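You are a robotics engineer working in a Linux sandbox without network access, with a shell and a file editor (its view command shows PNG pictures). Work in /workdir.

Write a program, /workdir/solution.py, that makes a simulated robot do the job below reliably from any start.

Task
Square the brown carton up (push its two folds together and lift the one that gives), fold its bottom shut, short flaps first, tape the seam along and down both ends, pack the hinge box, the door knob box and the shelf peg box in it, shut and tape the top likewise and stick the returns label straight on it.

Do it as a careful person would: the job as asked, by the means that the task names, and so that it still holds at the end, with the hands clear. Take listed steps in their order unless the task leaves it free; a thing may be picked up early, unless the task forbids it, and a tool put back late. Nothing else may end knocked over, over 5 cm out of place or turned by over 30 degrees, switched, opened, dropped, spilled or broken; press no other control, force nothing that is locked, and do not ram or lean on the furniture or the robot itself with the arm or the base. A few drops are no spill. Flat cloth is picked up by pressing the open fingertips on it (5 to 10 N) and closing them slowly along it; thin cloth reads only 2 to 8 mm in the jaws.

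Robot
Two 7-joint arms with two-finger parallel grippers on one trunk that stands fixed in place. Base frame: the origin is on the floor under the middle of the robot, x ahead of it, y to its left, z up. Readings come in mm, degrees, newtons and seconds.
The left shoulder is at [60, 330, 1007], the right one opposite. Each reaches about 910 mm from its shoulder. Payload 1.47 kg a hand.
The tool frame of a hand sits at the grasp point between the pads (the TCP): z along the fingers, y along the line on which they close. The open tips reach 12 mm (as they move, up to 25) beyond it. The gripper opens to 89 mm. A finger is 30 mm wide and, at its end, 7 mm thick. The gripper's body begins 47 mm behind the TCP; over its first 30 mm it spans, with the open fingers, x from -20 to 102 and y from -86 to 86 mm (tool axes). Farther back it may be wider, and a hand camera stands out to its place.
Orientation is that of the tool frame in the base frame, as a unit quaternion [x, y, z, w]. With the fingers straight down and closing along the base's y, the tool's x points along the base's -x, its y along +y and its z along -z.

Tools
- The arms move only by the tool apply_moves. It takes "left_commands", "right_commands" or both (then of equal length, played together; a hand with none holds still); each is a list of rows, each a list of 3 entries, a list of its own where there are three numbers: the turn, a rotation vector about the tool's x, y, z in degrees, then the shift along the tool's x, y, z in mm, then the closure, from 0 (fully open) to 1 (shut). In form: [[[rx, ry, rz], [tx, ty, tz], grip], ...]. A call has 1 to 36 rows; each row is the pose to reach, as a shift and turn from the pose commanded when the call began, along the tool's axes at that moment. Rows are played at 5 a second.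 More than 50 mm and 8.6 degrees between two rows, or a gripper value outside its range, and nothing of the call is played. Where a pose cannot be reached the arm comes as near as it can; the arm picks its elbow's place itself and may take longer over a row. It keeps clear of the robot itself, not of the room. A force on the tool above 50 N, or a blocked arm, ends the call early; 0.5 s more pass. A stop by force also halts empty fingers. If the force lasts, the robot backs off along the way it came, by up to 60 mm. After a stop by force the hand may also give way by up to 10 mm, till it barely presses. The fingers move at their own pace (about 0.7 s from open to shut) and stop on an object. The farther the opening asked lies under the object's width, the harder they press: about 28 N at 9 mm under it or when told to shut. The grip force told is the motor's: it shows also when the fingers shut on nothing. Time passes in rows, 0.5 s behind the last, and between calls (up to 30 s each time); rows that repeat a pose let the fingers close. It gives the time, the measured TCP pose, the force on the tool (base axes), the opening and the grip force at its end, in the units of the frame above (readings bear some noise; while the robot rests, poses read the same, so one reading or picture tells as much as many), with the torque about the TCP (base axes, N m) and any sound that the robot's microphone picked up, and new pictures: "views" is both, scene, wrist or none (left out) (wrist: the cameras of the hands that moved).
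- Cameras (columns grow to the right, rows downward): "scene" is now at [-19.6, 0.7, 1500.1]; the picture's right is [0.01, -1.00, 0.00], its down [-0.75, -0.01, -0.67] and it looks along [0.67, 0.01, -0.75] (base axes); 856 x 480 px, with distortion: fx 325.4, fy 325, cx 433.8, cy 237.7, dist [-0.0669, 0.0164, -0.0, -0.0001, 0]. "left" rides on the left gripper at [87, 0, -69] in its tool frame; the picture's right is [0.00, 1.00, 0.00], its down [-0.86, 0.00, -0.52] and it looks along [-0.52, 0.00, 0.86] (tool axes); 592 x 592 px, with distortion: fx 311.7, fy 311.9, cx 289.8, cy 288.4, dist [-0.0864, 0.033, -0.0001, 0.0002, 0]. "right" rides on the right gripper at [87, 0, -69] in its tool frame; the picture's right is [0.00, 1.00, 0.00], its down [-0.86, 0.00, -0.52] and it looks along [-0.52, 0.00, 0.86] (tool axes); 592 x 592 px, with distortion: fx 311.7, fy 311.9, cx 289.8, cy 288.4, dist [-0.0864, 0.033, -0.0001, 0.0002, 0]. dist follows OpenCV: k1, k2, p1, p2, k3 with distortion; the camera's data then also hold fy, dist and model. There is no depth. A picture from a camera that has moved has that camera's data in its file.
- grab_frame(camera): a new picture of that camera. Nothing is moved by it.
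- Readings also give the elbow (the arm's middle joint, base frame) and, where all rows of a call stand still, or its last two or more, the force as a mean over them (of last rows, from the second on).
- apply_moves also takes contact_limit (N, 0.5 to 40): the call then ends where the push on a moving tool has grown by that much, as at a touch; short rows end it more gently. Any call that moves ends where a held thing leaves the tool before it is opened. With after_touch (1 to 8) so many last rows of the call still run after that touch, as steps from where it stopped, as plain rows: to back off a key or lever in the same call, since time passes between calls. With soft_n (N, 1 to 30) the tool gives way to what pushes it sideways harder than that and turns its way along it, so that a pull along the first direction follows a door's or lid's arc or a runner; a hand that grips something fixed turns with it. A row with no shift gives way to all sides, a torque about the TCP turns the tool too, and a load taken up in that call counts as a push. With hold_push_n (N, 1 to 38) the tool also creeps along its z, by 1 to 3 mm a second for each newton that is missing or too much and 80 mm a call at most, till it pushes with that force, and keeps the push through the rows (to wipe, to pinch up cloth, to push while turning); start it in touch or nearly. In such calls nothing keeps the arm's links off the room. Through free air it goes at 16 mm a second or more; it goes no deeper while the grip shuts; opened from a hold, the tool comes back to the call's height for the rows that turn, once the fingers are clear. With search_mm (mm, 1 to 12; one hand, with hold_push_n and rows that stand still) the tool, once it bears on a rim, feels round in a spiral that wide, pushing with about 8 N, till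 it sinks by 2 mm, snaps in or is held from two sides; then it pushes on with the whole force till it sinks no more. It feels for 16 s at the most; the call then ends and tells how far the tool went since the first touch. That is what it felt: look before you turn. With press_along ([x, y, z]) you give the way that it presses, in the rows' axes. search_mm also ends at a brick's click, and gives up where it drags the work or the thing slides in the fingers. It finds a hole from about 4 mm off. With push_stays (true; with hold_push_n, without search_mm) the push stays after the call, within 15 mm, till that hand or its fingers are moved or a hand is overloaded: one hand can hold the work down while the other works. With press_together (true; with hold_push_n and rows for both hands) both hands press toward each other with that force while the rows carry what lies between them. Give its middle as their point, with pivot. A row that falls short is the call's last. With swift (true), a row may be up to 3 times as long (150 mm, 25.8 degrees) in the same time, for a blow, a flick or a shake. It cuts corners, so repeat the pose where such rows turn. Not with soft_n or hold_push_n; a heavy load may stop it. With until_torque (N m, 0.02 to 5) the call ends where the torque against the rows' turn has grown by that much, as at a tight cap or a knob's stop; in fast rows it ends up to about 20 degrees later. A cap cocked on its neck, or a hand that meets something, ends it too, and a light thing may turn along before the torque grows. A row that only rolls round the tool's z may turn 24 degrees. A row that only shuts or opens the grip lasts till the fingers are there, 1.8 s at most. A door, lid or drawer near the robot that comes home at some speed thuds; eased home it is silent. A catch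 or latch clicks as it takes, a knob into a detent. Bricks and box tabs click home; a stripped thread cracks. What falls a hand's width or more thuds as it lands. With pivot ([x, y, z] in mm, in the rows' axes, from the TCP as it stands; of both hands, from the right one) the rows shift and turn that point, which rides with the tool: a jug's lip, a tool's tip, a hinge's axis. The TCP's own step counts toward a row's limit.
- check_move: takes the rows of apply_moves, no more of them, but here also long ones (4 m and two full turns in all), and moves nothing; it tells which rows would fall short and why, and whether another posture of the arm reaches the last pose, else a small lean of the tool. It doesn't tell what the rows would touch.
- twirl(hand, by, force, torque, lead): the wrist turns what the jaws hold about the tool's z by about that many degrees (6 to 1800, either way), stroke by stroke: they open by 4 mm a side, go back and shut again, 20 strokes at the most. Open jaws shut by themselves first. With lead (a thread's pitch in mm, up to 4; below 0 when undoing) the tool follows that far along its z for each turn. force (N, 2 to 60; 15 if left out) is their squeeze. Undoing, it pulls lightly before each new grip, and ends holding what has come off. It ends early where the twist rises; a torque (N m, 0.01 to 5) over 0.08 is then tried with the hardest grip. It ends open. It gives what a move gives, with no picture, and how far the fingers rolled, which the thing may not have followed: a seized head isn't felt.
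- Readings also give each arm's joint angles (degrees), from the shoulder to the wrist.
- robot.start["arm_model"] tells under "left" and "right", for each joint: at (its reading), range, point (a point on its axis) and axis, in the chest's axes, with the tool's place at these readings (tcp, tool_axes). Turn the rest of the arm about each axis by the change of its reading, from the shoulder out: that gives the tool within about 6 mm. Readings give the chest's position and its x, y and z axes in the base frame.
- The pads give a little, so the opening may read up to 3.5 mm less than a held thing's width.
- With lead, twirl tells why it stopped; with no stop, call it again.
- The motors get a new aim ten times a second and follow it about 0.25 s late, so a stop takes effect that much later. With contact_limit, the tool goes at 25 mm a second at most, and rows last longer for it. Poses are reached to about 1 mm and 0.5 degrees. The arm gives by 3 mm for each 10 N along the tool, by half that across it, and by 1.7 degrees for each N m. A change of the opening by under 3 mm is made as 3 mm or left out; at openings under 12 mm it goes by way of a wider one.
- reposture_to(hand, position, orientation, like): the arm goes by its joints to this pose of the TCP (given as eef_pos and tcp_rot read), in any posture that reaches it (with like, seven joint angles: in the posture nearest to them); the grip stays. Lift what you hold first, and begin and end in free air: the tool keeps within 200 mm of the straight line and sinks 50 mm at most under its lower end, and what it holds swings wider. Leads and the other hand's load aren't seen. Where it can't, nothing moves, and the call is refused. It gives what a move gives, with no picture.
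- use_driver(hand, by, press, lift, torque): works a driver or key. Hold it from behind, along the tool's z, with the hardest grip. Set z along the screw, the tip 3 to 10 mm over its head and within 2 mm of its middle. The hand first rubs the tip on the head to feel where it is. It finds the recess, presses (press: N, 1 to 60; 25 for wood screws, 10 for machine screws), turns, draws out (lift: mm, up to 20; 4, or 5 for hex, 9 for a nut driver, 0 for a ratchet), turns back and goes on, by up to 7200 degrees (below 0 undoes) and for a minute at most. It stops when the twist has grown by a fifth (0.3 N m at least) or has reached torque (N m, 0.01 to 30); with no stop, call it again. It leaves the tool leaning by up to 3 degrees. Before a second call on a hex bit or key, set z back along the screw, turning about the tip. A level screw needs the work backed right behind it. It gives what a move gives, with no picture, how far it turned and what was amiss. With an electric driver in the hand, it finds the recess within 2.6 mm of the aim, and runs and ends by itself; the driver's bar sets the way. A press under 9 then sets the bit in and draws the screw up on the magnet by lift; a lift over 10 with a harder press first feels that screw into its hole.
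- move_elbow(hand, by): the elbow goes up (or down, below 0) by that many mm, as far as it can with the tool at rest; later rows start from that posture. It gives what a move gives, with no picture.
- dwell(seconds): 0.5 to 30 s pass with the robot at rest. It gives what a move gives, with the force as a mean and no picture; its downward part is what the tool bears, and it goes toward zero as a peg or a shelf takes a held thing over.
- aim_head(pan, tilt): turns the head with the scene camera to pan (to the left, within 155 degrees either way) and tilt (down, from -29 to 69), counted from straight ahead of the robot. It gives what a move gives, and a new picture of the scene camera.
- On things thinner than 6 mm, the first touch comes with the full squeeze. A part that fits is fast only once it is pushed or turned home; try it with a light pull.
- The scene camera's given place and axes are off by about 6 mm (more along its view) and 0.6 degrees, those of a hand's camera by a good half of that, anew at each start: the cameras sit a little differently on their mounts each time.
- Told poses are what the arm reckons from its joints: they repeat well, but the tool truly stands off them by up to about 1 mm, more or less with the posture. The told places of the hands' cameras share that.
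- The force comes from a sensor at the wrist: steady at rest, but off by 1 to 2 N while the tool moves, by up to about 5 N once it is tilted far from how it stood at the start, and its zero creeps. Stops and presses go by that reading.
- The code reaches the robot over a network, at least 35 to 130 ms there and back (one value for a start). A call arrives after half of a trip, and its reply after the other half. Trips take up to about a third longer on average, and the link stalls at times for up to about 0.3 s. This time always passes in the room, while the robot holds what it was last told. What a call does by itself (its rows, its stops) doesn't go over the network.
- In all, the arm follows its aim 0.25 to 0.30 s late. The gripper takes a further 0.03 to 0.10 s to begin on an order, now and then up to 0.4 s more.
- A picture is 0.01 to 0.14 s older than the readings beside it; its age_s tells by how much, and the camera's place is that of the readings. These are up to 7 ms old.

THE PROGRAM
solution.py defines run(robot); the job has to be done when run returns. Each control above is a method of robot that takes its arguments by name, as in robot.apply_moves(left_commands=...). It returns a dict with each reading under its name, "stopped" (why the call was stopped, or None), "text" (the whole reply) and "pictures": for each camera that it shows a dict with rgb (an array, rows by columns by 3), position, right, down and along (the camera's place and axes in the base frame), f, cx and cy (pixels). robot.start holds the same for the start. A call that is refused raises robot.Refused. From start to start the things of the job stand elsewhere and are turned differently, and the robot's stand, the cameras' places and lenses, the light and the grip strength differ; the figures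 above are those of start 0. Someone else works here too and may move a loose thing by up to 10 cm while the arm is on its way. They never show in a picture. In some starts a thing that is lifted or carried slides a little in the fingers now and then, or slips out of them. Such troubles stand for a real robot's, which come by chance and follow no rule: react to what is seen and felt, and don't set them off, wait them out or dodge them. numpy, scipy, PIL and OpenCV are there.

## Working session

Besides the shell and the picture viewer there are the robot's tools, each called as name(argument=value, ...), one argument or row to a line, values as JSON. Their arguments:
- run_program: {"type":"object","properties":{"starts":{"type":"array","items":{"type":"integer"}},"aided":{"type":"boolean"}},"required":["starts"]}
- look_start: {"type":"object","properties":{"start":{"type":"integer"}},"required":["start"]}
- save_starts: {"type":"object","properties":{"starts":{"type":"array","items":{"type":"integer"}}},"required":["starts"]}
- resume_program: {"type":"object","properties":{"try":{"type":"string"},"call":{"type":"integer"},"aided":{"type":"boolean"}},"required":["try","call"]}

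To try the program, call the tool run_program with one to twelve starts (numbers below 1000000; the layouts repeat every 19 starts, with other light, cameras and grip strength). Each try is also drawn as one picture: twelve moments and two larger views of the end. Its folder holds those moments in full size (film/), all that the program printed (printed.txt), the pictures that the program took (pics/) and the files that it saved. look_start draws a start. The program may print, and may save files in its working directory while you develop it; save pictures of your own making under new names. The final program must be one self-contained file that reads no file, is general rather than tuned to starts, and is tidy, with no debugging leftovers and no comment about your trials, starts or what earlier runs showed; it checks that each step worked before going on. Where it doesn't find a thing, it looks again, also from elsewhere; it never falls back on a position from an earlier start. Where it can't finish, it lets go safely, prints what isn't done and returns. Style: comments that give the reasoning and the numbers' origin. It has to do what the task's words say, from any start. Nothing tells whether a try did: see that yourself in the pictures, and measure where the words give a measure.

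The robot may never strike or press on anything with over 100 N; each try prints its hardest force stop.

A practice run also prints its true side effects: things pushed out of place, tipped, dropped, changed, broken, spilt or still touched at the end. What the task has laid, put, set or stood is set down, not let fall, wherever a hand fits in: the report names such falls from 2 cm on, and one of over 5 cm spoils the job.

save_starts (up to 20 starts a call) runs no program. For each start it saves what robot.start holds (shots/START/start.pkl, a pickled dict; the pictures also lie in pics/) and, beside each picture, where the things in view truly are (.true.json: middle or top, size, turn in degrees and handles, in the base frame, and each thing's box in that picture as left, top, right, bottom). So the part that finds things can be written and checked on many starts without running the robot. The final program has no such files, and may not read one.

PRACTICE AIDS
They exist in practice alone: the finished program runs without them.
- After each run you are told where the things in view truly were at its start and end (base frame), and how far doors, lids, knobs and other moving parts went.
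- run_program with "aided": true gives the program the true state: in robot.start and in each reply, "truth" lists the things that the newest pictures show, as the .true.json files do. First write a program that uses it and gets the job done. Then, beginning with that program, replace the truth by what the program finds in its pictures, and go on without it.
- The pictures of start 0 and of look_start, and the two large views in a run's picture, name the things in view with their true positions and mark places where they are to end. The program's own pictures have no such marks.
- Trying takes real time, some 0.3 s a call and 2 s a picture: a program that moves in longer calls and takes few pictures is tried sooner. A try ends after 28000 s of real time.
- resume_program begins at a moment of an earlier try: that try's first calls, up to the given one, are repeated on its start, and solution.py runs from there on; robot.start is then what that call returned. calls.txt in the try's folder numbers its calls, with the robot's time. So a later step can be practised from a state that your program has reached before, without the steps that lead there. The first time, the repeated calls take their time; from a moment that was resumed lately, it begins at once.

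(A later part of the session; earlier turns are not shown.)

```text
truly, at the start (base frame, mm): brown carton middle [571.0, -130.0, 722.0], turned -94.0 degrees; hinge box middle [448.0, 158.0, 738.0], turned -60.0 degrees; brown carton inside top [526.0, -127.0, 798.0], turned -94.0 degrees; door knob box middle [541.0, 124.0, 739.0], turned -77.0 degrees; shelf peg box middle [644.0, 239.0, 735.0], turned 132.0 degrees; returns label middle [703.0, 130.0, 795.0], turned -90.0 degrees; brown carton front bottom flap middle [482.0, -124.0, 722.0], turned to 0.0 degrees (shut 90.0, open 0.0); brown carton left bottom flap middle [488.0, -89.0, 728.0], turned to 0.0 degrees (shut 90.0, open 0.0); brown carton back bottom flap middle [472.0, -273.0, 731.0], turned to 0.0 degrees (shut 90.0, open 0.0); brown carton left wall middle [573.0, -95.0, 728.0], turned to 2.0 degrees (shut 90.0, open 0.0); brown carton back wall middle [561.0, -279.0, 731.0], turned to 178.0 degrees (shut 90.0, open 0.0); label feeder middle [729.0, 130.0, 757.0], turned -90.0 degrees; brown carton left top flap middle [658.0, -100.0, 728.0], turned to 0.0 degrees (shut 90.0, open 0.0); brown carton front top flap middle [659.0, -136.0, 722.0], turned to 0.0 degrees (shut 90.0, open 0.0); brown carton back top flap middle [649.0, -285.0, 731.0], turned to 0.0 degrees (shut 90.0, open 0.0)
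truly, at the end (base frame, mm): brown carton middle [593.0, -202.0, 772.0], turned 180.0 degrees; hinge box middle [561.0, -118.0, 745.0], turned -90.0 degrees; door knob box middle [640.0, 122.0, 739.0], turned -70.0 degrees; shelf peg box middle [644.0, 239.0, 735.0], turned 132.0 degrees; returns label middle [703.0, 130.0, 795.0], turned -90.0 degrees; label feeder middle [729.0, 130.0, 757.0], turned -90.0 degrees; brown carton back top flap middle [588.0, -22.0, 850.0], turned to -44.5 degrees (shut 90.0, open 0.0); brown carton back wall middle [588.0, -49.0, 772.0], turned to 92.2 degrees (shut 90.0, open 0.0); brown carton back bottom flap middle [588.0, -87.0, 722.0], turned to 90.2 degrees (shut 90.0, open 0.0); brown carton left top flap middle [703.0, -125.0, 857.0], turned to -1.2 degrees (shut 90.0, open 0.0); brown carton left wall middle [703.0, -125.0, 772.0], turned to 87.8 degrees (shut 90.0, open 0.0); brown carton left bottom flap middle [664.0, -127.0, 726.0], turned to 89.9 degrees (shut 90.0, open 0.0); brown carton right bottom flap middle [517.0, -124.0, 726.0], turned to 89.9 degrees (shut 90.0, open 0.0); brown carton right top flap middle [479.0, -126.0, 857.0], turned to 1.0 degrees (shut 90.0, open 0.0); brown carton right wall middle [479.0, -125.0, 772.0], turned to 87.8 degrees (shut 90.0, open 0.0); brown carton front bottom flap middle [593.0, -164.0, 722.0], turned to 90.2 degrees (shut 90.0, open 0.0)
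truly, parts that move: brown carton front bottom flap turns from 90 (shut) to 0 (open) degrees: 0 at the start, -0.1 to 90.4 on the way, 90.2 at the end; brown carton left bottom flap turns from 90 (shut) to 0 (open) degrees: 0 at the start, -0.1 to 165.1 on the way, 89.9 at the end; brown carton back bottom flap turns from 90 (shut) to 0 (open) degrees: 0 at the start, -6.7 to 90.4 on the way, 90.2 at the end; brown carton left wall turns from 90 (shut) to 0 (open) degrees: 2 at the start, 2 to 135 on the way, 87.8 at the end; brown carton back wall turns from 90 (shut) to 0 (open) degrees: 178 at the start, 45 to 178 on the way, 92.2 at the end; brown carton left top flap turns from 90 (shut) to 0 (open) degrees: 0 at the start, -1.3 to 0 on the way, -1.2 at the end; brown carton front top flap turns from 90 (shut) to 0 (open) degrees: 0 at the start, -45 to 3.5 on the way, -45 at the end; brown carton back top flap turns from 90 (shut) to 0 (open) degrees: 0 at the start, -44.5 to 1.5 on the way, -44.5 at the end

start 39: the program ran to its end; ended at 1209 s after 685 calls; force stops 0; side effects: none; picture: runs/068_start39/film.png
truly, at the start (base frame, mm): brown carton middle [684.0, -223.0, 722.0], turned -96.0 degrees; hinge box middle [562.0, 168.0, 738.0], turned -79.0 degrees; brown carton inside top [640.0, -219.0, 798.0], turned -96.0 degrees; door knob box middle [530.0, -119.0, 739.0], turned 173.0 degrees; shelf peg box middle [670.0, 206.0, 735.0], turned 4.0 degrees; returns label middle [699.0, 101.0, 795.0], turned -105.0 degrees; brown carton front bottom flap middle [596.0, -215.0, 722.0], turned to 0.0 degrees (shut 90.0, open 0.0); brown carton left bottom flap middle [603.0, -180.0, 728.0], turned to 0.0 degrees (shut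 90.0, open 0.0); brown carton back bottom flap middle [581.0, -364.0, 731.0], turned to 0.0 degrees (shut 90.0, open 0.0); brown carton right bottom flap middle [582.0, -399.0, 724.0], turned to -0.0 degrees (shut 90.0, open 0.0); label feeder middle [724.0, 94.0, 757.0], turned -105.0 degrees; brown carton left wall middle [688.0, -189.0, 728.0], turned to 2.0 degrees (shut 90.0, open 0.0); brown carton back wall middle [669.0, -373.0, 731.0], turned to 178.0 degrees (shut 90.0, open 0.0)
truly, at the end (base frame, mm): brown carton middle [557.0, -234.0, 772.0], turned 141.0 degrees; returns label middle [580.0, -195.0, 825.0], turned -130.0 degrees; brown carton front top flap middle [581.0, -204.0, 823.0], turned to 90.3 degrees (shut 90.0, open 0.0); brown carton left top flap middle [659.0, -220.0, 819.0], turned to 90.3 degrees (shut 90.0, open 0.0); brown carton right top flap middle [547.0, -125.0, 819.0], turned to 90.0 degrees (shut 90.0, open 0.0); brown carton right wall middle [516.0, -102.0, 772.0], turned to 87.5 degrees (shut 90.0, open 0.0); brown carton back top flap middle [625.0, -140.0, 823.0], turned to 90.3 degrees (shut 90.0, open 0.0)
truly, parts that move: brown carton front bottom flap turns from 90 (shut) to 0 (open) degrees: 0 at the start, -0.5 to 90.4 on the way, 90.1 at the end; brown carton left bottom flap turns from 90 (shut) to 0 (open) degrees: 0 at the start, -0.3 to 162.7 on the way, 89.7 at the end; brown carton back bottom flap turns from 90 (shut) to 0 (open) degrees: 0 at the start, -6.9 to 90.4 on the way, 90.1 at the end; brown carton right bottom flap turns from 90 (shut) to 0 (open) degrees: -0 at the start, -0.4 to 171 on the way, 89.8 at the end; brown carton left wall turns from 90 (shut) to 0 (open) degrees: 2 at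 the start, 2 to 135 on the way, 87.5 at the end; brown carton back wall turns from 90 (shut) to 0 (open) degrees: 178 at the start, 45 to 178 on the way, 92.5 at the end; brown carton back top flap turns from 90 (shut) to 0 (open) degrees: 0 at the start, -48.7 to 90.3 on the way, 90.3 at the end; brown carton front top flap turns from 90 (shut) to 0 (open) degrees: 0 at the start, -45.6 to 90.3 on the way, 90.3 at the end

start 41: the program ran to its end; ended at 1053 s after 563 calls; force stops 0; side effects: none; picture: runs/068_start41/film.png
truly, at the start (base frame, mm): brown carton middle [660.0, -213.0, 722.0], turned -90.0 degrees; hinge box middle [632.0, 4.0, 738.0], turned -158.0 degrees; brown carton inside top [615.0, -213.0, 798.0], turned -90.0 degrees; door knob box middle [641.0, 107.0, 739.0], turned -49.0 degrees; shelf peg box middle [813.0, 167.0, 735.0], turned 23.0 degrees; returns label middle [840.0, 49.0, 795.0], turned -86.0 degrees; brown carton left bottom flap middle [575.0, -179.0, 728.0], turned to 0.0 degrees (shut 90.0, open 0.0); brown carton front bottom flap middle [571.0, -214.0, 722.0], turned to 0.0 degrees (shut 90.0, open 0.0); brown carton back bottom flap middle [572.0, -364.0, 731.0], turned to 0.0 degrees (shut 90.0, open 0.0); brown carton left wall middle [660.0, -178.0, 728.0], turned to 2.0 degrees (shut 90.0, open 0.0); brown carton back wall middle [661.0, -363.0, 731.0], turned to 178.0 degrees (shut 90.0, open 0.0)
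truly, at the end (base frame, mm): brown carton middle [595.0, -233.0, 772.0], turned 142.0 degrees; returns label middle [618.0, -198.0, 825.0], turned -128.0 degrees; brown carton front top flap middle [618.0, -203.0, 823.0], turned to 90.3 degrees (shut 90.0, open 0.0); brown carton right top flap middle [582.0, -125.0, 819.0], turned to 90.7 degrees (shut 90.0, open 0.0); brown carton left top flap middle [697.0, -217.0, 818.0], turned to 91.4 degrees (shut 90.0, open 0.0); brown carton right wall middle [551.0, -102.0, 772.0], turned to 88.0 degrees (shut 90.0, open 0.0)
truly, parts that move: brown carton left bottom flap turns from 90 (shut) to 0 (open) degrees: 0 at the start, -3.7 to 164.2 on the way, 89.7 at the end; brown carton front bottom flap turns from 90 (shut) to 0 (open) degrees: 0 at the start, -0.7 to 90.4 on the way, 90.2 at the end; brown carton back bottom flap turns from 90 (shut) to 0 (open) degrees: 0 at the start, -7.2 to 90.4 on the way, 90 at the end; brown carton left wall turns from 90 (shut) to 0 (open) degrees: 2 at the start, 2 to 135 on the way, 88 at the end; brown carton back wall turns from 90 (shut) to 0 (open) degrees: 178 at the start, 45 to 178 on the way, 92 at the end; brown carton back top flap turns from 90 (shut) to 0 (open) degrees: 0 at the start, -47.3 to 90.3 on the way, 90.3 at the end; brown carton front top flap turns from 90 (shut) to 0 (open) degrees: 0 at the start, -45 to 90.4 on the way, 90.3 at the end; brown carton left top flap turns from 90 (shut) to 0 (open) degrees: 0 at the start, -1.3 to 168.4 on the way, 91.4 at the end

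start 44: the program ran to its end; ended at 2091 s after 1184 calls; force stops 1, the hardest at 50 N; side effects: none; picture: runs/068_start44/film.png
truly, at the start (base frame, mm): brown carton middle [578.0, -105.0, 722.0], turned -90.0 degrees; hinge box middle [466.0, 127.0, 738.0], turned 111.0 degrees; brown carton inside top [533.0, -105.0, 798.0], turned -90.0 degrees; door knob box middle [574.0, 126.0, 739.0], turned -176.0 degrees; shelf peg box middle [590.0, 293.0, 735.0], turned -9.0 degrees; returns label middle [703.0, 130.0, 795.0], turned -90.0 degrees; brown carton front bottom flap middle [489.0, -105.0, 722.0], turned to 0.0 degrees (shut 90.0, open 0.0); brown carton left bottom flap middle [493.0, -70.0, 728.0], turned to 0.0 degrees (shut 90.0, open 0.0); brown carton back bottom flap middle [489.0, -255.0, 731.0], turned to 0.0 degrees (shut 90.0, open 0.0); brown carton left wall middle [578.0, -70.0, 728.0], turned to 2.0 degrees (shut 90.0, open 0.0); brown carton back wall middle [578.0, -255.0, 731.0], turned to 178.0 degrees (shut 90.0, open 0.0); brown carton left top flap middle [663.0, -70.0, 728.0], turned to 0.0 degrees (shut 90.0, open 0.0); brown carton front top flap middle [667.0, -105.0, 722.0], turned to 0.0 degrees (shut 90.0, open 0.0); brown carton back top flap middle [667.0, -255.0, 731.0], turned to 0.0 degrees (shut 90.0, open 0.0); label feeder middle [729.0, 130.0, 757.0], turned -90.0 degrees
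truly, at the end (base frame, mm): brown carton middle [562.0, -228.0, 772.0], turned 141.0 degrees; returns label middle [589.0, -193.0, 825.0], turned -130.0 degrees; brown carton front top flap middle [586.0, -198.0, 823.0], turned to 90.3 degrees (shut 90.0, open 0.0); brown carton right top flap middle [552.0, -119.0, 819.0], turned to 90.3 degrees (shut 90.0, open 0.0); brown carton left top flap middle [664.0, -214.0, 819.0], turned to 90.0 degrees (shut 90.0, open 0.0); red tape gun middle [617.0, -517.0, 749.0], turned 8.0 degrees; brown carton right wall middle [522.0, -96.0, 772.0], turned to 87.5 degrees (shut 90.0, open 0.0)
truly, parts that move: brown carton front bottom flap turns from 90 (shut) to 0 (open) degrees: 0 at the start, -0.3 to 90.4 on the way, 90 at the end; brown carton left bottom flap turns from 90 (shut) to 0 (open) degrees: 0 at the start, 0 to 165.2 on the way, 89.7 at the end; brown carton back bottom flap turns from 90 (shut) to 0 (open) degrees: 0 at the start, -7.1 to 90.3 on the way, 90 at the end; brown carton left wall turns from 90 (shut) to 0 (open) degrees: 2 at the start, 2 to 135 on the way, 87.5 at the end; brown carton back wall turns from 90 (shut) to 0 (open) degrees: 178 at the start, 45 to 178 on the way, 92.5 at the end; brown carton left top flap turns from 90 (shut) to 0 (open) degrees: 0 at the start, -1.3 to 167.8 on the way, 90 at the end; brown carton front top flap turns from 90 (shut) to 0 (open) degrees: 0 at the start, -45 to 90.4 on the way, 90.3 at the end; brown carton back top flap turns from 90 (shut) to 0 (open) degrees: 0 at the start, -49.3 to 90.3 on the way, 90.3 at the end

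start 45: the program ran to its end; ended at 1128 s after 629 calls; force stops 1, the hardest at 51 N; side effects: none; picture: runs/068_start45/film.png
truly, at the start (base frame, mm): brown carton middle [620.0, -138.0, 722.0], turned -66.0 degrees; hinge box middle [517.0, 65.0, 738.0], turned 7.0 degrees; brown carton inside top [580.0, -156.0, 798.0], turned -66.0 degrees; door knob box middle [642.0, 78.0, 739.0], turned -41.0 degrees; shelf peg box middle [503.0, 158.0, 735.0], turned -90.0 degrees; returns label middle [748.0, 106.0, 795.0], turned -95.0 degrees; label feeder middle [774.0, 103.0, 757.0], turned -95.0 degrees; brown carton front bottom flap middle [539.0, -175.0, 722.0], turned to 0.0 degrees (shut 90.0, open 0.0); brown carton left bottom flap middle [529.0, -141.0, 728.0], turned to 0.0 degrees (shut 90.0, open 0.0); brown carton back bottom flap middle [601.0, -311.0, 731.0], turned to 0.0 degrees (shut 90.0, open 0.0); brown carton left wall middle [606.0, -106.0, 728.0], turned to 2.0 degrees (shut 90.0, open 0.0); brown carton back wall middle [682.0, -275.0, 731.0], turned to 178.0 degrees (shut 90.0, open 0.0); brown carton left top flap middle [684.0, -72.0, 728.0], turned to 0.0 degrees (shut 90.0, open 0.0); brown carton front top flap middle [702.0, -102.0, 722.0], turned to 0.0 degrees (shut 90.0, open 0.0); brown carton back top flap middle [763.0, -239.0, 731.0], turned to 0.0 degrees (shut 90.0, open 0.0)
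truly, at the end (base frame, mm): brown carton middle [555.0, -234.0, 772.0], turned 140.0 degrees; returns label middle [581.0, -200.0, 825.0], turned -130.0 degrees; brown carton front top flap middle [579.0, -204.0, 823.0], turned to 90.3 degrees (shut 90.0, open 0.0); brown carton left top flap middle [658.0, -221.0, 819.0], turned to 90.0 degrees (shut 90.0, open 0.0); brown carton right top flap middle [546.0, -125.0, 819.0], turned to 90.0 degrees (shut 90.0, open 0.0); brown carton right wall middle [515.0, -101.0, 772.0], turned to 87.6 degrees (shut 90.0, open 0.0); brown carton back top flap middle [624.0, -141.0, 823.0], turned to 90.3 degrees (shut 90.0, open 0.0)
truly, parts that move: brown carton front bottom flap turns from 90 (shut) to 0 (open) degrees: 0 at the start, -0.4 to 90.4 on the way, 90.1 at the end; brown carton left bottom flap turns from 90 (shut) to 0 (open) degrees: 0 at the start, 0 to 164.7 on the way, 89.7 at the end; brown carton back bottom flap turns from 90 (shut) to 0 (open) degrees: 0 at the start, -7.2 to 90.3 on the way, 90.1 at the end; brown carton left wall turns from 90 (shut) to 0 (open) degrees: 2 at the start, 2 to 135 on the way, 87.6 at the end; brown carton back wall turns from 90 (shut) to 0 (open) degrees: 178 at the start, 45 to 178 on the way, 92.4 at the end; brown carton left top flap turns from 90 (shut) to 0 (open) degrees: 0 at the start, -1.4 to 168 on the way, 90 at the end; brown carton front top flap turns from 90 (shut) to 0 (open) degrees: 0 at the start, -45.6 to 90.3 on the way, 90.3 at the end; brown carton back top flap turns from 90 (shut) to 0 (open) degrees: 0 at the start, -45.6 to 90.3 on the way, 90.3 at the end

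start 50: the program ran to its end; ended at 1152 s after 620 calls; force stops 1, the hardest at 52 N; side effects: none; picture: runs/068_start50/film.png
truly, at the start (base frame, mm): brown carton middle [624.0, -149.0, 722.0], turned -87.0 degrees; hinge box middle [648.0, 111.0, 738.0], turned -74.0 degrees; brown carton inside top [579.0, -151.0, 798.0], turned -87.0 degrees; door knob box middle [533.0, 207.0, 739.0], turned 151.0 degrees; shelf peg box middle [677.0, 303.0, 735.0], turned -70.0 degrees; returns label middle [764.0, 102.0, 795.0], turned -111.0 degrees; brown carton left bottom flap middle [537.0, -118.0, 728.0], turned to 0.0 degrees (shut 90.0, open 0.0); brown carton front bottom flap middle [535.0, -153.0, 722.0], turned to 0.0 degrees (shut 90.0, open 0.0); brown carton back bottom flap middle [542.0, -303.0, 731.0], turned to 0.0 degrees (shut 90.0, open 0.0); brown carton left wall middle [622.0, -114.0, 728.0], turned to 2.0 degrees (shut 90.0, open 0.0); brown carton back wall middle [630.0, -299.0, 731.0], turned to 178.0 degrees (shut 90.0, open 0.0); label feeder middle [789.0, 93.0, 757.0], turned -111.0 degrees; brown carton left top flap middle [707.0, -110.0, 728.0], turned to 0.0 degrees (shut 90.0, open 0.0); brown carton front top flap middle [712.0, -145.0, 722.0], turned to 0.0 degrees (shut 90.0, open 0.0)
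truly, at the end (base frame, mm): brown carton middle [558.0, -233.0, 772.0], turned 140.0 degrees; returns label middle [584.0, -198.0, 825.0], turned -131.0 degrees; brown carton front top flap middle [582.0, -204.0, 823.0], turned to 90.3 degrees (shut 90.0, open 0.0); brown carton left top flap middle [661.0, -220.0, 819.0], turned to 90.0 degrees (shut 90.0, open 0.0); brown carton right top flap middle [549.0, -124.0, 819.0], turned to 90.1 degrees (shut 90.0, open 0.0); brown carton right wall middle [519.0, -101.0, 772.0], turned to 87.8 degrees (shut 90.0, open 0.0)
truly, parts that move: brown carton left bottom flap turns from 90 (shut) to 0 (open) degrees: 0 at the start, -0.5 to 165.1 on the way, 89.7 at the end; brown carton front bottom flap turns from 90 (shut) to 0 (open) degrees: 0 at the start, -0.2 to 90.4 on the way, 90.1 at the end; brown carton back bottom flap turns from 90 (shut) to 0 (open) degrees: 0 at the start, -7.4 to 90.3 on the way, 90 at the end; brown carton left wall turns from 90 (shut) to 0 (open) degrees: 2 at the start, 2 to 135 on the way, 87.8 at the end; brown carton back wall turns from 90 (shut) to 0 (open) degrees: 178 at the start, 45 to 178 on the way, 92.2 at the end; brown carton left top flap turns from 90 (shut) to 0 (open) degrees: 0 at the start, -1.2 to 167.6 on the way, 90 at the end; brown carton front top flap turns from 90 (shut) to 0 (open) degrees: 0 at the start, -44.9 to 90.3 on the way, 90.3 at the end; brown carton back top flap turns from 90 (shut) to 0 (open) degrees: 0 at the start, -48.5 to 90.3 on the way, 90.3 at the end
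```

```bash
cd /workdir; dev/L 12 "xxxx|found|sites" 260 | sed 's/\[[0-9]*\] #[0-9]* \(\[[0-9]*\] #[0-9]* \)\+/&/' | head -c 20000
```

```text
== runs/068_start10
[1] #23 again #51 green m=0.38 [701.8 -20.2 -12.7] moved 1
 again #61 green m=0.64 [726.6 186.5 -13.9] moved 6
 STOP #73 stopped in row 5 (left hand): the held thing left the tool; the 
 trouble #73 [507. 87. 889.] [451. -419. 1129.] Trouble in clearing room for the carton: the left hand lost what it carried
 stock #92 [572 -687 10]0.86 [647 94 -99]0.58 [730 184 -11]0.59 [515 80 -57]0.90
[1] #92 [2] #111 drag #116 card [674. -345. -66.]->[627. -308. -70.]
[3] #152 [4] #171 [5] #184 [6] #200 [7] #224 see #241 m=0.58 [539 -247 -50 88 95 82 91 88] d=8/7 err [-0.6 4. 0.5] th=88 [90, 90, 90, 88] z=846 tilt=90
 press #262+10 r went 21.2
 trouble #313 [574. -171. 920.] [390. -69. 1042.] Trouble in shutting and taping the bottom: the right hand finds nothing to press on
 gun end #322 slid [1.8 -0.5 3.7 2.6 -1.9 2.9]
Trouble in letting go: the right hand fell short of its aim
 #330 heard: thud, thud
 see #333 m=0.57 [484 -173 -53 90 95 85 54 40] d=92/-3 err [-1.2 2. 0.3] th=88 [90, 89, 53, 42] z=846 tilt=90
 trouble #343 [462. -88. 1030.] [420. -217. 1026.] Trouble in shutting and taping the bottom: the right hand lost what it carried
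 stock #397 [572 -688 10]0.84 [647 94 -99]0.52 [730 186 -14]0.55 [515 138 -57]0.89
[7] #397 trouble #419 [435. -108. 926.] [607. -682. 922.] Trouble in shutting and taping the bottom: a thing is not seen where it lay, nor near by
 stock #472 [572 -688 10]0.84 [647 94 -99]0.53 [730 185 -15]0.57 [515 138 -57]0.89
[7] #472 see #477 m=0.72 [489 -173 -52 90 95 82 54 54] d=4/-1 err [-2.2 1.6 -0.3] th=88 [90, 89, 53, 53] z=846 tilt=90
 trouble #494 [440. -108. 927.] [607. -680. 921.] Trouble in shutting and taping the bottom: a thing is not seen where it lay, nor near by
 stock #547 [572 -688 10]0.84 [647 94 -99]0.51 [731 185 -14]0.54 [515 138 -57]0.89
[7] #547 see #552 m=0.70 [493 -171 -51 89 94 82 54 55] d=2/0 err [-1.5 1.7 -0.3] th=88 [90, 89, 53, 53] z=846 tilt=90
 trouble #569 [442. -106. 927.] [607. -682. 919.] Trouble in shutting and taping the bottom: a thing is not seen where it lay, nor near by
 stock #623 [572 -688 10]0.84 [647 93 -99]0.51 [730 186 -15]0.58 [515 138 -57]0.87
[7] #623 see #628 m=0.69 [495 -170 -51 90 95 83 54 53] d=1/-0 err [-1.6 0.7 -0.3] th=88 [90, 89, 53, 53] z=846 tilt=90
 trouble #646 [444. -105. 926.] [608. -680. 920.] TROUBLE a thing is not seen where it lay, nor near by
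end wall 1455
== runs/068_start13
[1] #19 [2] #38 STOP #55 stopped in row 27 (right hand): the force on the tool passed its
 trouble #55 [523. -208. 742.] [637. -453. 880.] Trouble in squaring the carton up: stopped in row 27 (right hand): the force on the tool passed its limit at 50 N (the readings are from after the stop); the commanded pose is now the measured one
 stock #78 [521 -637 10]0.74 [585 135 -101]0.77 [715 140 -8]0.70 [451 109 -108]0.92
[2] #78 see #87 m=0.43 [577 -321 -65] d=27/0 err [-0.7 2.3 0. ] th=35 z=722 tilt=0
 drag #87 card [577. -321. -65.]->[565. -296. -58.]
[3] #127 [4] #146 [5] #159 [6] #175 [7] #206 see #228 m=0.53 [630 -226 -35 90 88 99 94 94] d=8/5 err [0.6 -1. 0.2] th=88 [93, 90, 90, 88] z=846 tilt=90
 press #251+8 r went 18.1
 press #281+8 r went 17.1
 see #306 m=0.67 [629 -221 -34 90 71 101 89 92] d=5/0 err [1.7 1.6 -1.4] th=88 [93, 90, 90, 90] z=846 tilt=90
[8] #311 see #333 m=0.81 [567 -154 0 92 98 85 86 91] d=91/34 err [1.5 1.5 -0.1] th=92 [0, -1, 0, 1] z=772 tilt=90
[9] #333 [10] #355 [11] #383 [12] #407 [13] #431 [14] #443 [15] #468 hops #469+1 l [10 -24 -3 128 48 61 142] -> [-48 -32 51 110 34 80 158] strain 8.8
 STOP #512 stopped in row 24 (left hand): the held thing left the tool; the
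[16] #560 [17] #578 The carton is packed, taped and labelled.
end wall 1628
== runs/068_start14
[1] #19 [2] #19 STOP #39 stopped in row 12 (right hand): the force on the tool passed its
 trouble #39 [567. -110. 746.] [554. -455. 880.] Trouble in squaring the carton up: stopped in row 12 (right hand): the force on the tool passed its limit at 50 N (the readings are from after the stop); the commanded pose is now the measured one
 stock #62 [572 -589 10]0.79 [510 103 -111]0.56 [623 134 -52]0.66 [621 237 -106]0.88
[2] #62 see #67 m=0.32 [553 -320 -93] d=54/-1 err [-6.2 1.1 -0.3] th=38 z=722 tilt=0
 drag #67 card [553. -320. -93.]->[558. -267. -94.]
 trouble #70 [450. 150. 1130.] [552. -350. 767.] Trouble in squaring the carton up: the fingers met something on their way down
 stock #91 [572 -589 10]0.82 [510 103 -111]0.58 [623 134 -52]0.69 [621 237 -106]0.87
[2] #91 see #96 m=0.37 [552 -308 -94] d=12/-0 err [-7.9 2.3 -1.5] th=18 z=722 tilt=0
 drag #96 card [552. -308. -94.]->[558. -267. -94.]
 see #110 m=0.51 [568 -270 -90] d=10/4 err [3.1 -1.3 1.1] th=6 z=722 tilt=0
[3] #137 [4] #154 [5] #167 [6] #185 [7] #208 see #229 m=0.55 [539 -217 -47 88 95 97 91 88] d=5/5 err [-2. 0. 0.3] th=88 [92, 90, 90, 88] z=847 tilt=90
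 press #249+8 r went 17.5
 press #270+7 r went 18.0
 gun end #287 slid [5.2 0.5 5.1 6. -1. 4.8]
[8] #307 see #325 m=0.65 [578 -143 0 93 95 85 88 95] d=79/45 err [2.8 0.8 -0.3] th=92 [1, ?, 0, 0] z=772 tilt=90
[9] #325 [10] #347 [11] #375 [12] #399 [13] #423 [14] #435 [15] #459 hops #460+8 l [4 -20 -1 123 48 73 134] -> [111 -51 -55 108 -44 88 -150] strain 14.4
 again #486 red m=0.62 [579.2 -591.9 9.7] moved 10
 press #502+8 r went 17.4
 trouble #547 [571. -145. 846.] [406. -40. 964.] Trouble in shutting and taping the top: the right hand finds nothing to press on
 gun end #554 slid [7.1 -0.9 7.4 6.9 -0.2 7.8]
Trouble in letting go: the right hand fell short of its aim
 #562 heard: thud, thud, thud
 trouble #580 [513. -133. 959.] [469. -255. 949.] Trouble in shutting and taping the top: the right hand lost what it carried
 stock #629 [577 -592 10]0.83
[15] #629 again #659 red m=0.35 [753.6 -831.8 181.6] moved 297
 trouble #660 [488. -147. 852.] [694. -801. 906.] [[44. 30. 5. 100. -2. 34. -170.]] [[141. -79. -106. 24. -108. 85. 137.]]
Trouble in shutting and taping the top: the right hand fell short of its aim
 stock #713 [754 -832 182]0.35
[15] #713 STOP #745 stopped (left hand): the held thing left the tool; the commanded
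 trouble #745 [488. -147. 852.] [470. -406. 1161.] Trouble in shutting and taping the top: stopped (left hand): the held thing left the tool; the commanded pose is now the measured one
 stock #795 [754 -832 182]0.35
[15] #795 hops #824+4 r [44 -41 -40 127 -40 59 30] -> [-22 24 33 67 -32 137 154] strain 169.9
 trouble #829 [490. -148. 852.] [639. -722. 973.] [[43. 31. 5. 100. -2. 34. -170.]] [[-26. 64. 17. 23. -48. 98. 139.]]
TROUBLE the right hand fell short of its aim
end wall 2153
== runs/068_start15
[1] #15 drag #18 blue [533. 30. -89.]->[521. 66. -89.]
[2] #51 drag #56 card [626. -291. -87.]->[591. -315. -88.]
 STOP #85 stopped in row 5 (right hand): the force on the tool passed its 
 trouble #85 [588. -152. 744.] [608. -520. 878.] Trouble in squaring the carton up: stopped in row 5 (right hand): the force on the tool passed its limit at 52 N (the readings are from after the stop); the commanded pose is now the measured one
 stock #108 [570 -637 10]0.79 [633 257 -91]0.54 [569 173 -37]0.78 [735 161 -181]0.94
[2] #108 see #113 m=0.48 [600 -384 -88] d=73/-0 err [-3.7 2.2 -0.5] th=38 z=722 tilt=0
 drag #113 card [600. -384. -88.]->[591. -315. -88.]
 trouble #116 [450. 149. 1130.] [603. -414. 775.] Trouble in squaring the carton up: the fingers met something on their way down
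 stock #135 [571 -639 10]0.82 [633 257 -91]0.54 [569 173 -37]0.79 [735 161 -181]0.95
[2] #135 see #140 m=0.55 [599 -372 -87] d=11/0 err [-3. 1.5 -0.5] th=22 z=722 tilt=0
 drag #140 card [599. -372. -87.]->[591. -315. -88.]
 trouble #143 [450. 150. 1130.] [602. -402. 776.] Trouble in squaring the carton up: the fingers met something on their way down
 stock #164 [571 -640 10]0.83 [633 257 -91]0.56 [569 173 -37]0.75 [735 161 -181]0.95
[2] #164 drag #169 card [597. -365. -88.]->[591. -315. -88.]
[3] #207 [4] #226 [5] #239 [6] #256 [7] #279 STOP #310 stopped in row 8 (right hand): the held thing left the tool; the
 #310 heard: thud
 trouble #310 [490. -196. 931.] [605. -640. 998.] Trouble in shutting and taping the bottom: the right hand lost what it carried
 stock #362 [571 -645 10]0.65 [632 257 -89]0.60 [569 174 -36]0.64 [735 161 -181]0.89
[7] #362 see #371 m=0.74 [535 -260 -53 88 96 84 53 54] d=4/1 err [-1.6 3.3 -0.6] th=87 [89, 91, 53, 51] z=846 tilt=90
 trouble #391 [485. -195. 926.] [606. -638. 920.] Trouble in shutting and taping the bottom: a thing is not seen where it lay, nor near by
 stock #443 [571 -645 10]0.65 [632 257 -89]0.61 [569 174 -36]0.63 [735 161 -181]0.90
[7] #443 see #452 m=0.74 [534 -255 -52 89 95 83 53 54] d=7/-0 err [-2.1 3.3 -0.2] th=88 [89, 91, 53, 52] z=846 tilt=90
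 trouble #472 [485. -190. 927.] [607. -638. 919.] Trouble in shutting and taping the bottom: a thing is not seen where it lay, nor near by
 stock #524 [571 -645 10]0.65 [632 257 -89]0.59 [569 174 -36]0.64 [735 161 -181]0.89
[7] #524 see #533 m=0.75 [534 -252 -50 89 95 84 53 53] d=4/1 err [-2. 2.2 -0.5] th=88 [89, 91, 53, 52] z=846 tilt=90
 trouble #554 [482. -189. 926.] [606. -638. 920.] TROUBLE a thing is not seen where it lay, nor near by
end wall 1230
== runs/068_start16
[1] #19 [2] #38 [3] #68 [4] #87 [5] #100 [6] #118 [7] #146 press #186+9 r went 18.5
 press #218+8 r went 20.9
[8] #248 see #274 m=0.56 [604 -120 -1 95 82 84 89 91] d=72/30 err [1.3 0.3 -1.2] th=93 [0, ?, 0, 0] z=772 tilt=90
[9] #274 [10] #296 [11] #320 [12] #344 [13] #368 [14] #380 [15] #405 hops #406+2 l [11 -24 -4 127 45 61 144] -> [-56 -38 53 109 40 84 150] strain 7.5
 trouble #411 [574. -93. 908.] [543. -242. 898.] Trouble in shutting and taping the top: the long flaps do not give
 stock #434 [622 -639 10]0.86
[15] #434 see #439 m=0.67 [605 -185 -36 94 102 105 -17 -27] d=10/11 err [-2.6 2.6 -0.9] th=nan [75, 92, -16, 5] z=772 tilt=90
 trouble #445 [567. -98. 906.] [565. -251. 898.] Trouble in shutting and taping the top: the long flaps do not give
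 stock #464 [622 -639 10]0.85
[15] #464 see #469 m=0.86 [609 -181 -27 93 102 110 -15 7] d=5/9 err [-5.5 2.3 -0.7] th=nan [75, 92, -14, 5] z=772 tilt=90
 trouble #473 [557. -102. 907.] [575. -256. 898.] Trouble in shutting and taping the top: the long flaps do not give
 stock #496 [622 -639 10]0.86
[15] #496 see #501 m=0.81 [612 -181 -18 92 101 113 -14 8] d=3/9 err [-5.2 2.8 0. ] th=nan [75, 92, -14, 5] z=772 tilt=90
 trouble #507 [548. -114. 905.] [589. -262. 899.] Trouble in shutting and taping the top: the long flaps do not give
 stock #530 [622 -639 10]0.86
[15] #530 see #535 m=0.82 [615 -182 -9 93 101 115 -14 7] d=4/9 err [-2.1 1.4 -0.1] th=92 [75, ?, -14, 5] z=772 tilt=90
 trouble #541 [541. -125. 905.] [604. -267. 899.] Trouble in shutting and taping the top: the long flaps do not give
 stock #560 [622 -639 10]0.86
[15] #560 see #565 m=0.82 [616 -184 -1 92 102 115 -13 7] d=2/8 err [-3.2 1.9 -0.1] th=92 [75, ?, -13, 5] z=772 tilt=90
 trouble #570 [535. -137. 907.] [614. -272. 899.] Trouble in shutting and taping the top: the long flaps do not give
 stock #593 [622 -639 10]0.86
[15] #593 trouble #603 [531. -153. 905.] [624. -276. 899.] TROUBLE the long flaps do not give
end wall 1517
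== runs/068_start17
[1] #15 [2] #15 [3] #45 [4] #62 [5] #75 [6] #87 [7] #110 see #135 m=0.52 [608 -168 -30 89 86 96 92 86] d=6/6 err [-0.9 0.3 0.3] th=88 [90, 91, 90, 88] z=846 tilt=90
 press #182+7 r went 18.5
[8] #211 see #237 m=0.64 [594 -130 0 94 86 85 89 96] d=39/28 err [1.8 2. -0.1] th=92 [1, ?, 0, 0] z=772 tilt=90
[9] #237 [10] #259 [11] #283 again #291 green m=0.44 [626.9 117.8 -69.7] moved 88
 again #295 green m=0.57 [639.6 121. -69.7] moved 13
 drag #295 green [640. 121. -70.]->[556. 121. -70.]
 trouble #298 [637. 122. 820.] [450. -420. 1130.] Trouble in packing the door knob box: the fingers met something on their way down
 stock #317 [523 -541 11]0.84 [642 121 -67]0.53 [645 238 -49]0.81
[11] #317 drag #322 green [640. 121. -69.]->[556. 121. -69.]
 trouble #325 [638. 122. 820.] [449. -420. 1130.] Trouble in packing the door knob box: the fingers met something on their way down
 stock #344 [523 -541 11]0.84 [642 121 -68]0.52 [645 238 -49]0.80
[11] #344 drag #349 green [640. 121. -68.]->[556. 121. -68.]
 trouble #352 [638. 121. 820.] [450. -420. 1130.] Trouble in packing the door knob box: the fingers met something on their way down
 stock #371 [522 -541 11]0.84 [642 121 -67]0.53 [645 238 -49]0.82
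[11] #371 drag #377 green [640. 122. -67.]->[556. 122. -67.]
 trouble #380 [638. 123. 820.] [450. -420. 1130.] Trouble in packing the door knob box: the fingers met something on their way down
 stock #399 [523 -541 11]0.85 [642 121 -67]0.53 [645 238 -49]0.81
[11] #399 drag #404 green [640. 122. -67.]->[556. 122. -67.]
 trouble #407 [638. 122. 820.] [450. -420. 1130.] Trouble in packing the door knob box: the fingers met something on their way down
 stock #426 [523 -541 11]0.83 [643 121 -68]0.52 [645 238 -49]0.81
[11] #426 drag #431 green [640. 121. -70.]->[556. 121. -70.]
 trouble #434 [638. 121. 820.] [449. -420. 1130.] Trouble in packing the door knob box: the fingers met something on their way down
 stock #453 [523 -541 11]0.85 [642 121 -67]0.51 [645 238 -49]0.84
[11] #453 drag #458 green [640. 121. -69.]->[556. 121. -69.]
 trouble #461 [638. 121. 820.] [451. -419. 1130.] TROUBLE the fingers met something on their way down
end wall 1178
== runs/068_start18
[1] #19 [2] #38 drag #44 card [635. -233. -14.]->[600. -185. -52.]
 STOP #72 stopped in row 27 (right hand): the force on the tool passed its
 trouble #72 [540. -120. 742.] [714. -326. 885.] Trouble in squaring the carton up: stopped in row 27 (right hand): the force on the tool passed its limit at 50 N (the readings are from after the stop); the commanded pose is now the measured one
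 stock #93 [523 -539 10]0.85 [460 155 -76]0.63 [579 146 -168]0.80 [631 292 -56]0.79
[2] #93 see #98 m=0.36 [631 -218 -49] d=37/0 err [1.5 1.9 1.1] th=35 z=722 tilt=0
 drag #98 card [631. -218. -49.]->[600. -185. -52.]
 STOP #126 stopped in row 6 (right hand): the arm was blocked (hand on some
 trouble #126 [506. -55. 744.] [737. -373. 879.] Trouble in squaring the carton up: stopped in row 6 (right hand): the arm was blocked (hand on something outside); the commanded pose is now the measured one
 stock #146 [523 -539 10]0.80 [460 155 -76]0.63 [579 146 -168]0.79 [631 292 -56]0.77
[2] #146 see #151 m=0.34 [660 -267 -53] d=101/1 err [0.3 1.7 0.7] th=39 z=722 tilt=0
 drag #151 card [660. -267. -53.]->[600. -185. -52.]
 trouble #154 [450. 151. 1131.] [678. -291. 775.] Trouble in squaring the carton up: the fingers met something on their way down
 stock #175 [523 -539 10]0.81 [460 155 -76]0.64 [579 146 -168]0.74 [631 292 -56]0.78
[2] #175 see #180 m=0.40 [649 -250 -53] d=21/-0 err [5.3 3.8 1.6] th=22 z=724 tilt=2
 drag #180 card [649. -250. -53.]->[600. -185. -52.]
 trouble #183 [450. 150. 1131.] [668. -273. 774.] Trouble in squaring the carton up: the fingers met something on their way down
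 stock #204 [523 -539 10]0.82 [460 155 -76]0.62 [579 146 -168]0.80 [631 292 -56]0.80
[2] #204 see #209 m=0.40 [644 -243 -53] d=9/1 err [4.7 3.9 1.5] th=21 z=723 tilt=2
 drag #209 card [644. -243. -53.]->[600. -185. -52.]
 trouble #212 [450. 150. 1130.] [663. -266. 772.] Trouble in squaring the carton up: the fingers met something on their way down
 stock #233 [523 -539 10]0.85 [460 155 -76]0.62 [579 146 -168]0.80 [631 292 -56]0.79
[2] #233 see #238 m=0.43 [637 -237 -53] d=9/-0 err [3.8 4.1 1.4] th=21 z=723 tilt=1
 drag #238 card [637. -237. -53.]->[600. -185. -52.]
 trouble #241 [449. 150. 1132.] [655. -261. 771.] Trouble in squaring the carton up: the fingers met something on their way down
 stock #262 [523 -539 10]0.87 [460 155 -76]0.64 [579 146 -168]0.81 [631 292 -57]0.77
[2] #262 see #267 m=0.41 [631 -230 -53] d=9/-1 err [3. 3.6 0.9] th=20 z=723 tilt=1
 drag #267 card [631. -230. -53.]->[600. -185. -52.]
 trouble #270 [450. 150. 1130.] [648. -254. 770.] TROUBLE the fingers met something on their way down
end wall 699
== runs/068_start39
[1] #15 [2] #38 drag #43 card [676. -297. -96.]->[640. -250. -100.]
[3] #90 [4] #109 [5] #122 [6] #136 [7] #159 press #201+10 r went 20.1
 press #232+11 r went 26.8
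[8] #265 see #291 m=0.70 [593 -129 0 93 82 84 89 92] d=42/31 err [1.6 3.9 -0.3] th=93 [0, ?, 0, 1] z=772 tilt=90
[9] #291 [10] #313 [11] #337 drag #342 green [536. 73. -160.]->[536. 109. -160.]
[12] #387 drag #392 red [670. 205. -176.]->[646. 253. -176.]
[13] #428 [14] #440 [15] #465 press #536+7 r went 17.5
[16] #570 trouble #579 [638. 116. 814.] [717. -277. 942.] Trouble in sticking the label on: the label is not between the fingers
 stock #598 [574 -585 9]0.83
[16] #598 trouble #614 [639. 116. 814.] [450. -420. 1130.] Trouble in sticking the label on: the label is not between the fingers
 stock #634 [574 -585 9]0.84
[16] #634 hops #640+4 l [38 -30 -24 134 41 43 -63] -> [14 -25 6 149 -3 -9 95] strain 19.5
[17] #657 The carton is packed, taped and labelled.
end wall 1763
== runs/068_start41
[1] #19 [2] #57 [3] #86 [4] #103 [5] #117 [6] #130 [7] #158 see #180 m=0.58 [663 -172 -30 89 94 100 90 90] d=10/7 err [1. 0.5 0.3] th=88 [90, 94, 90, 88] z=846 tilt=90
 press #231+8 r went 18.3
[8] #263 see #289 m=0.75 [627 -78 0 90 84 84 89 89] d=97/28 err [1.1 5.7 0.4] th=92 [0, ?, 0, 0] z=772 tilt=90
[9] #289 [10] #311 [11] #343 [12] #367 [13] #391 [14] #403 [15] #428 hops #429+2 l [11 -25 -2 129 44 55 149] -> [-50 -34 51 110 35 80 158] strain 8.7
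 STOP #468 stopped in row 23 (left hand): the held thing left the tool; the
[16] #516 [17] #534 The carton is packed, taped and labelled.
end wall 1626
== runs/068_start44
[1] #15 [2] #15 STOP #34 stopped in row 27 (right hand): the force on the tool passed its
 trouble #34 [580. -85. 742.] [578. -355. 881.] Trouble in squaring the carton up: stopped in row 27 (right hand): the force on the tool passed its limit at 50 N (the readings are from after the stop); the commanded pose is now the measured one
 stock #57 [524 -539 10]0.88 [468 127 -69]0.74 [576 126 -176]0.78 [592 293 -188]0.89
[2] #57 see #62 m=0.32 [580 -213 -91] d=33/-1 err [0.6 0.1 -0.6] th=36 z=722 tilt=0
 drag #62 card [580. -213. -91.]->[579. -181. -94.]
[3] #101 [4] #120 [5] #133 [6] #149 [7] #177 press #221+8 r went 18.1
 see #273 m=0.67 [611 -167 -30 89 95 100 84 62] d=3/0 err [3.3 1.8 -1. ] th=88 [90, 90, 90, 90] z=846 tilt=90
 trouble #273 [450. 150. 1130.] [451. -420. 1129.] Trouble in shutting and taping the bottom: the flaps have sprung open
 stock #296 [524 -541 10]0.86 [468 127 -69]0.75 [576 126 -176]0.75 [592 293 -188]0.88
[7] #296 see #301 m=0.69 [611 -167 -30 88 96 101 85 84] d=0/0 err [3.1 2. -0.7] th=88 [90, 90, 90, 90] z=846 tilt=90
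 STOP #343 stopped in row 2 (left hand): the held thing left the tool; the 
 press #362+8 r went 19.4
 see #387 m=0.67 [612 -168 -29 89 94 84 75 61] d=6/1 err [2.7 1.4 -0.6] th=88 [90, 89, 90, 90] z=846 tilt=90
 trouble #387 [450. 150. 1130.] [452. -419. 1130.] Trouble in shutting and taping the bottom: the flaps have sprung open
 stock #410 [525 -544 10]0.85 [468 127 -69]0.74 [576 126 -176]0.76 [592 292 -188]0.87
[7] #410 see #415 m=0.67 [611 -168 -28 88 95 85 84 84] d=1/0 err [2. 1.8 -0.1] th=88 [90, 89, 90, 90] z=846 tilt=90
 see #429 m=0.55 [609 -173 -28 86 96 87 93 85] d=6/-4 err [0. 0.5 0.4] th=88 [90, 90, 90, 90] z=846 tilt=90
 STOP #458 stopped in row 2 (left hand): the held thing left the tool; the 
 press #478+6 r went 17.0
 see #505 m=0.66 [611 -168 -27 88 95 83 75 59] d=5/1 err [2.4 2. -0.8] th=87 [90, 90, 90, 90] z=846 tilt=90
 trouble #505 [450. 150. 1130.] [453. -420. 1129.] Trouble in shutting and taping the bottom: the flaps have sprung open
 stock #528 [526 -544 10]0.84 [468 127 -69]0.75 [576 126 -176]0.76 [592 292 -188]0.88
[7] #528 see #533 m=0.68 [611 -168 -26 88 95 85 84 84] d=0/0 err [2.2 2. -0.3] th=87 [90, 90, 90, 90] z=846 tilt=90
 see #548 m=0.55 [610 -174 -26 86 96 88 95 85] d=6/-3 err [1.3 0.6 0.2] th=87 [90, 90, 90, 90] z=846 tilt=90
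 STOP #579 stopped in row 2 (left hand): the held thing left
```

```bash
cd /workdir; dev/L 3 "xxxx|found|sites|stock|see #" 170 | tail -n +14; for s in 13 44; do grep -A8 -B8 STOP runs/068_start$s/trace.txt | sed -n 1,60p | grep -B6 -A1 'F=\[.*\] .*STOP' | tail -12| sed 's/  */ /g;s/\[ /[/g' | cut -c1-200; done
```

```text
 trouble #629 [450. 150. 1130.] [457. -419. 1130.] Trouble in shutting and taping the bottom: the flaps have sprung open
 STOP #703 stopped in row 2 (left hand): the held thing left the tool; the 
 trouble #752 [450. 150. 1130.] [455. -418. 1130.] Trouble in shutting and taping the bottom: the flaps have sprung open
 STOP #826 stopped in row 2 (left hand): the held thing left the tool; the 
[9] #900 [10] #922 [11] #946 [12] #970 [13] #994 [14] #1010 [15] #1035 hops #1036+8 l [14 -24 -5 127 42 59 149] -> [108 -46 -55 109 -42 85 -144] strain 13.1
[16] #1133 [17] #1151 The carton is packed, taped and labelled.
end wall 3331
== runs/068_start45
[1] #19 [2] #38 STOP #59 stopped in row 6 (right hand): the force on the tool passed its 
 trouble #59 [584. -59. 745.] [737. -400. 880.] Trouble in squaring the carton up: stopped in row 6 (right hand): the force on the tool passed its limit at 51 N (the read
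 drag #87 card [685. -280. -66.]->[650. -205. -64.]
 press #249+8 r went 17.4
 press #279+8 r went 20.5
 gun end #293 slid [3.9 0.5 0.8 3.5 1.1 1.4]
[9] #335 [10] #357 [11] #381 drag #386 green [639. 78. -42.]->[603. 102. -42.]
[16] #587 [17] #605 The carton is packed, taped and labelled.
end wall 1719
== runs/068_start50
[1] #19 [2] #19 drag #24 card [625. -224. -88.]->[589. -213. -88.]
 STOP #55 stopped in row 3 (right hand): the force on the tool passed its 
 trouble #55 [592. -56. 745.] [606. -415. 883.] Trouble in squaring the carton up: stopped in row 3 (right hand): the force on the tool passed its limit at 52 N (the read
 drag #83 card [587. -267. -89.]->[589. -213. -88.]
[3] #123 [4] #142 [5] #155 [6] #173 [7] #200 press #273+7 r went 19.2
[9] #328 [10] #350 drag #355 blue [646. 110. -74.]->[622. 122. -74.]
 again #372 blue m=0.69 [628.3 119.8 -71.6] moved 7
[11] #391 [12] #415 [13] #439 [14] #451 [15] #474 press #544+7 r went 17.1
[16] #577 [17] #595 The carton is packed, taped and labelled.
end wall 1720
#104 t=168 rep |l [710. 183.4 1270.4] F=[0.5 0.1 0. ] w=88.9
#105 t=170 rep |l [649.5 221.1 1191.2] F=[0.2 0.1 0.4] w=88.9
#106 t=171 rep |l [463. 147.8 1105. ] F=[0.3 -0.2 0. ] w=88.9
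#107 t=176 app |l [461.7 -125.4 827.6] F=[0.3 -0.1 0.4] w=0.0 |r [676.6 -478.8 828. ] F=[0.1 -0.3 -0.3] w=0.0
#108 t=181 app |l [462.9 -126. 736. ] F=[0.3 -0.3 0.4] w=0.0 |r [674.3 -478.7 736. ] F=[0.1 0.4 -0.1] w=0.0
#109 t=184 app |l [462.9 -125.8 719.2] F=[0.4 -0.1 0.8] w=0.0 STOP
#110 t=185 app |l [462.8 -125.8 719.3] F=[0.3 0. 0.7] w=0.0
#111 t=188 app |r [674.3 -478.7 718.7] F=[0.1 0. 0. ] w=0.0 STOP
#112 t=189 app |r [674. -478.9 723.8] F=[0.2 0.2 -0.4] w=0.0
#113 t=190 app |l [470.1 -137.5 719.3] F=[0.5 -0.2 0.2] w=0.0
#114 t=192 app |r [668.2 -468.2 723.5] F=[0.3 -0.7 -0.2] w=0.0 STOP
#115 t=194 app |l [471.4 -138.4 719.2] F=[-16.4 23.7 13.8] w=0.0 |r [666.1 -472. 731.6] F=[11.3 -17.6 2.1] w=0.0
#88 t=152 app |l [595.7 7.1 720.5] F=[-0.1 0.5 0.2] w=0.0
#89 t=154 app |r [569.9 -377.9 725. ] F=[0.1 -0.3 0.2] w=0.0 STOP
#90 t=156 app |l [599.7 6. 720.7] F=[-1.5 19.2 5.8] w=0.0 |r [570.8 -378.6 725.7] F=[-1.2 -18. 1.9] w=0.0
--
#107 t=191 app |l [435.2 -163.2 924.9] F=[0. 0.3 0.3] w=36.4
#108 t=196 app |l [434.2 -164.6 823.9] F=[-0.3 0.1 0.1] w=36.4
#109 t=199 app |l [475.4 -204.1 806.1] F=[-0.1 0.5 0.1] w=36.4
#110 t=201 app |l [475.4 -204.7 822.2] F=[0.1 0.5 0.3] w=3.6
#111 t=202 app |l [475.5 -204.6 822.3] F=[-0.2 0. 0.5] w=3.6
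#112 t=208 app |l [657.4 -93.6 962.2] F=[0. 1.1 -0.6] w=3.6
#113 t=209 app |l [657.2 -94.2 950.3] F=[-0.1 0.3 1.1] w=3.6 STOP
#114 t=210 app |l [657.2 -94.2 950.2] F=[-0.2 1. 0.4] w=30.0
```

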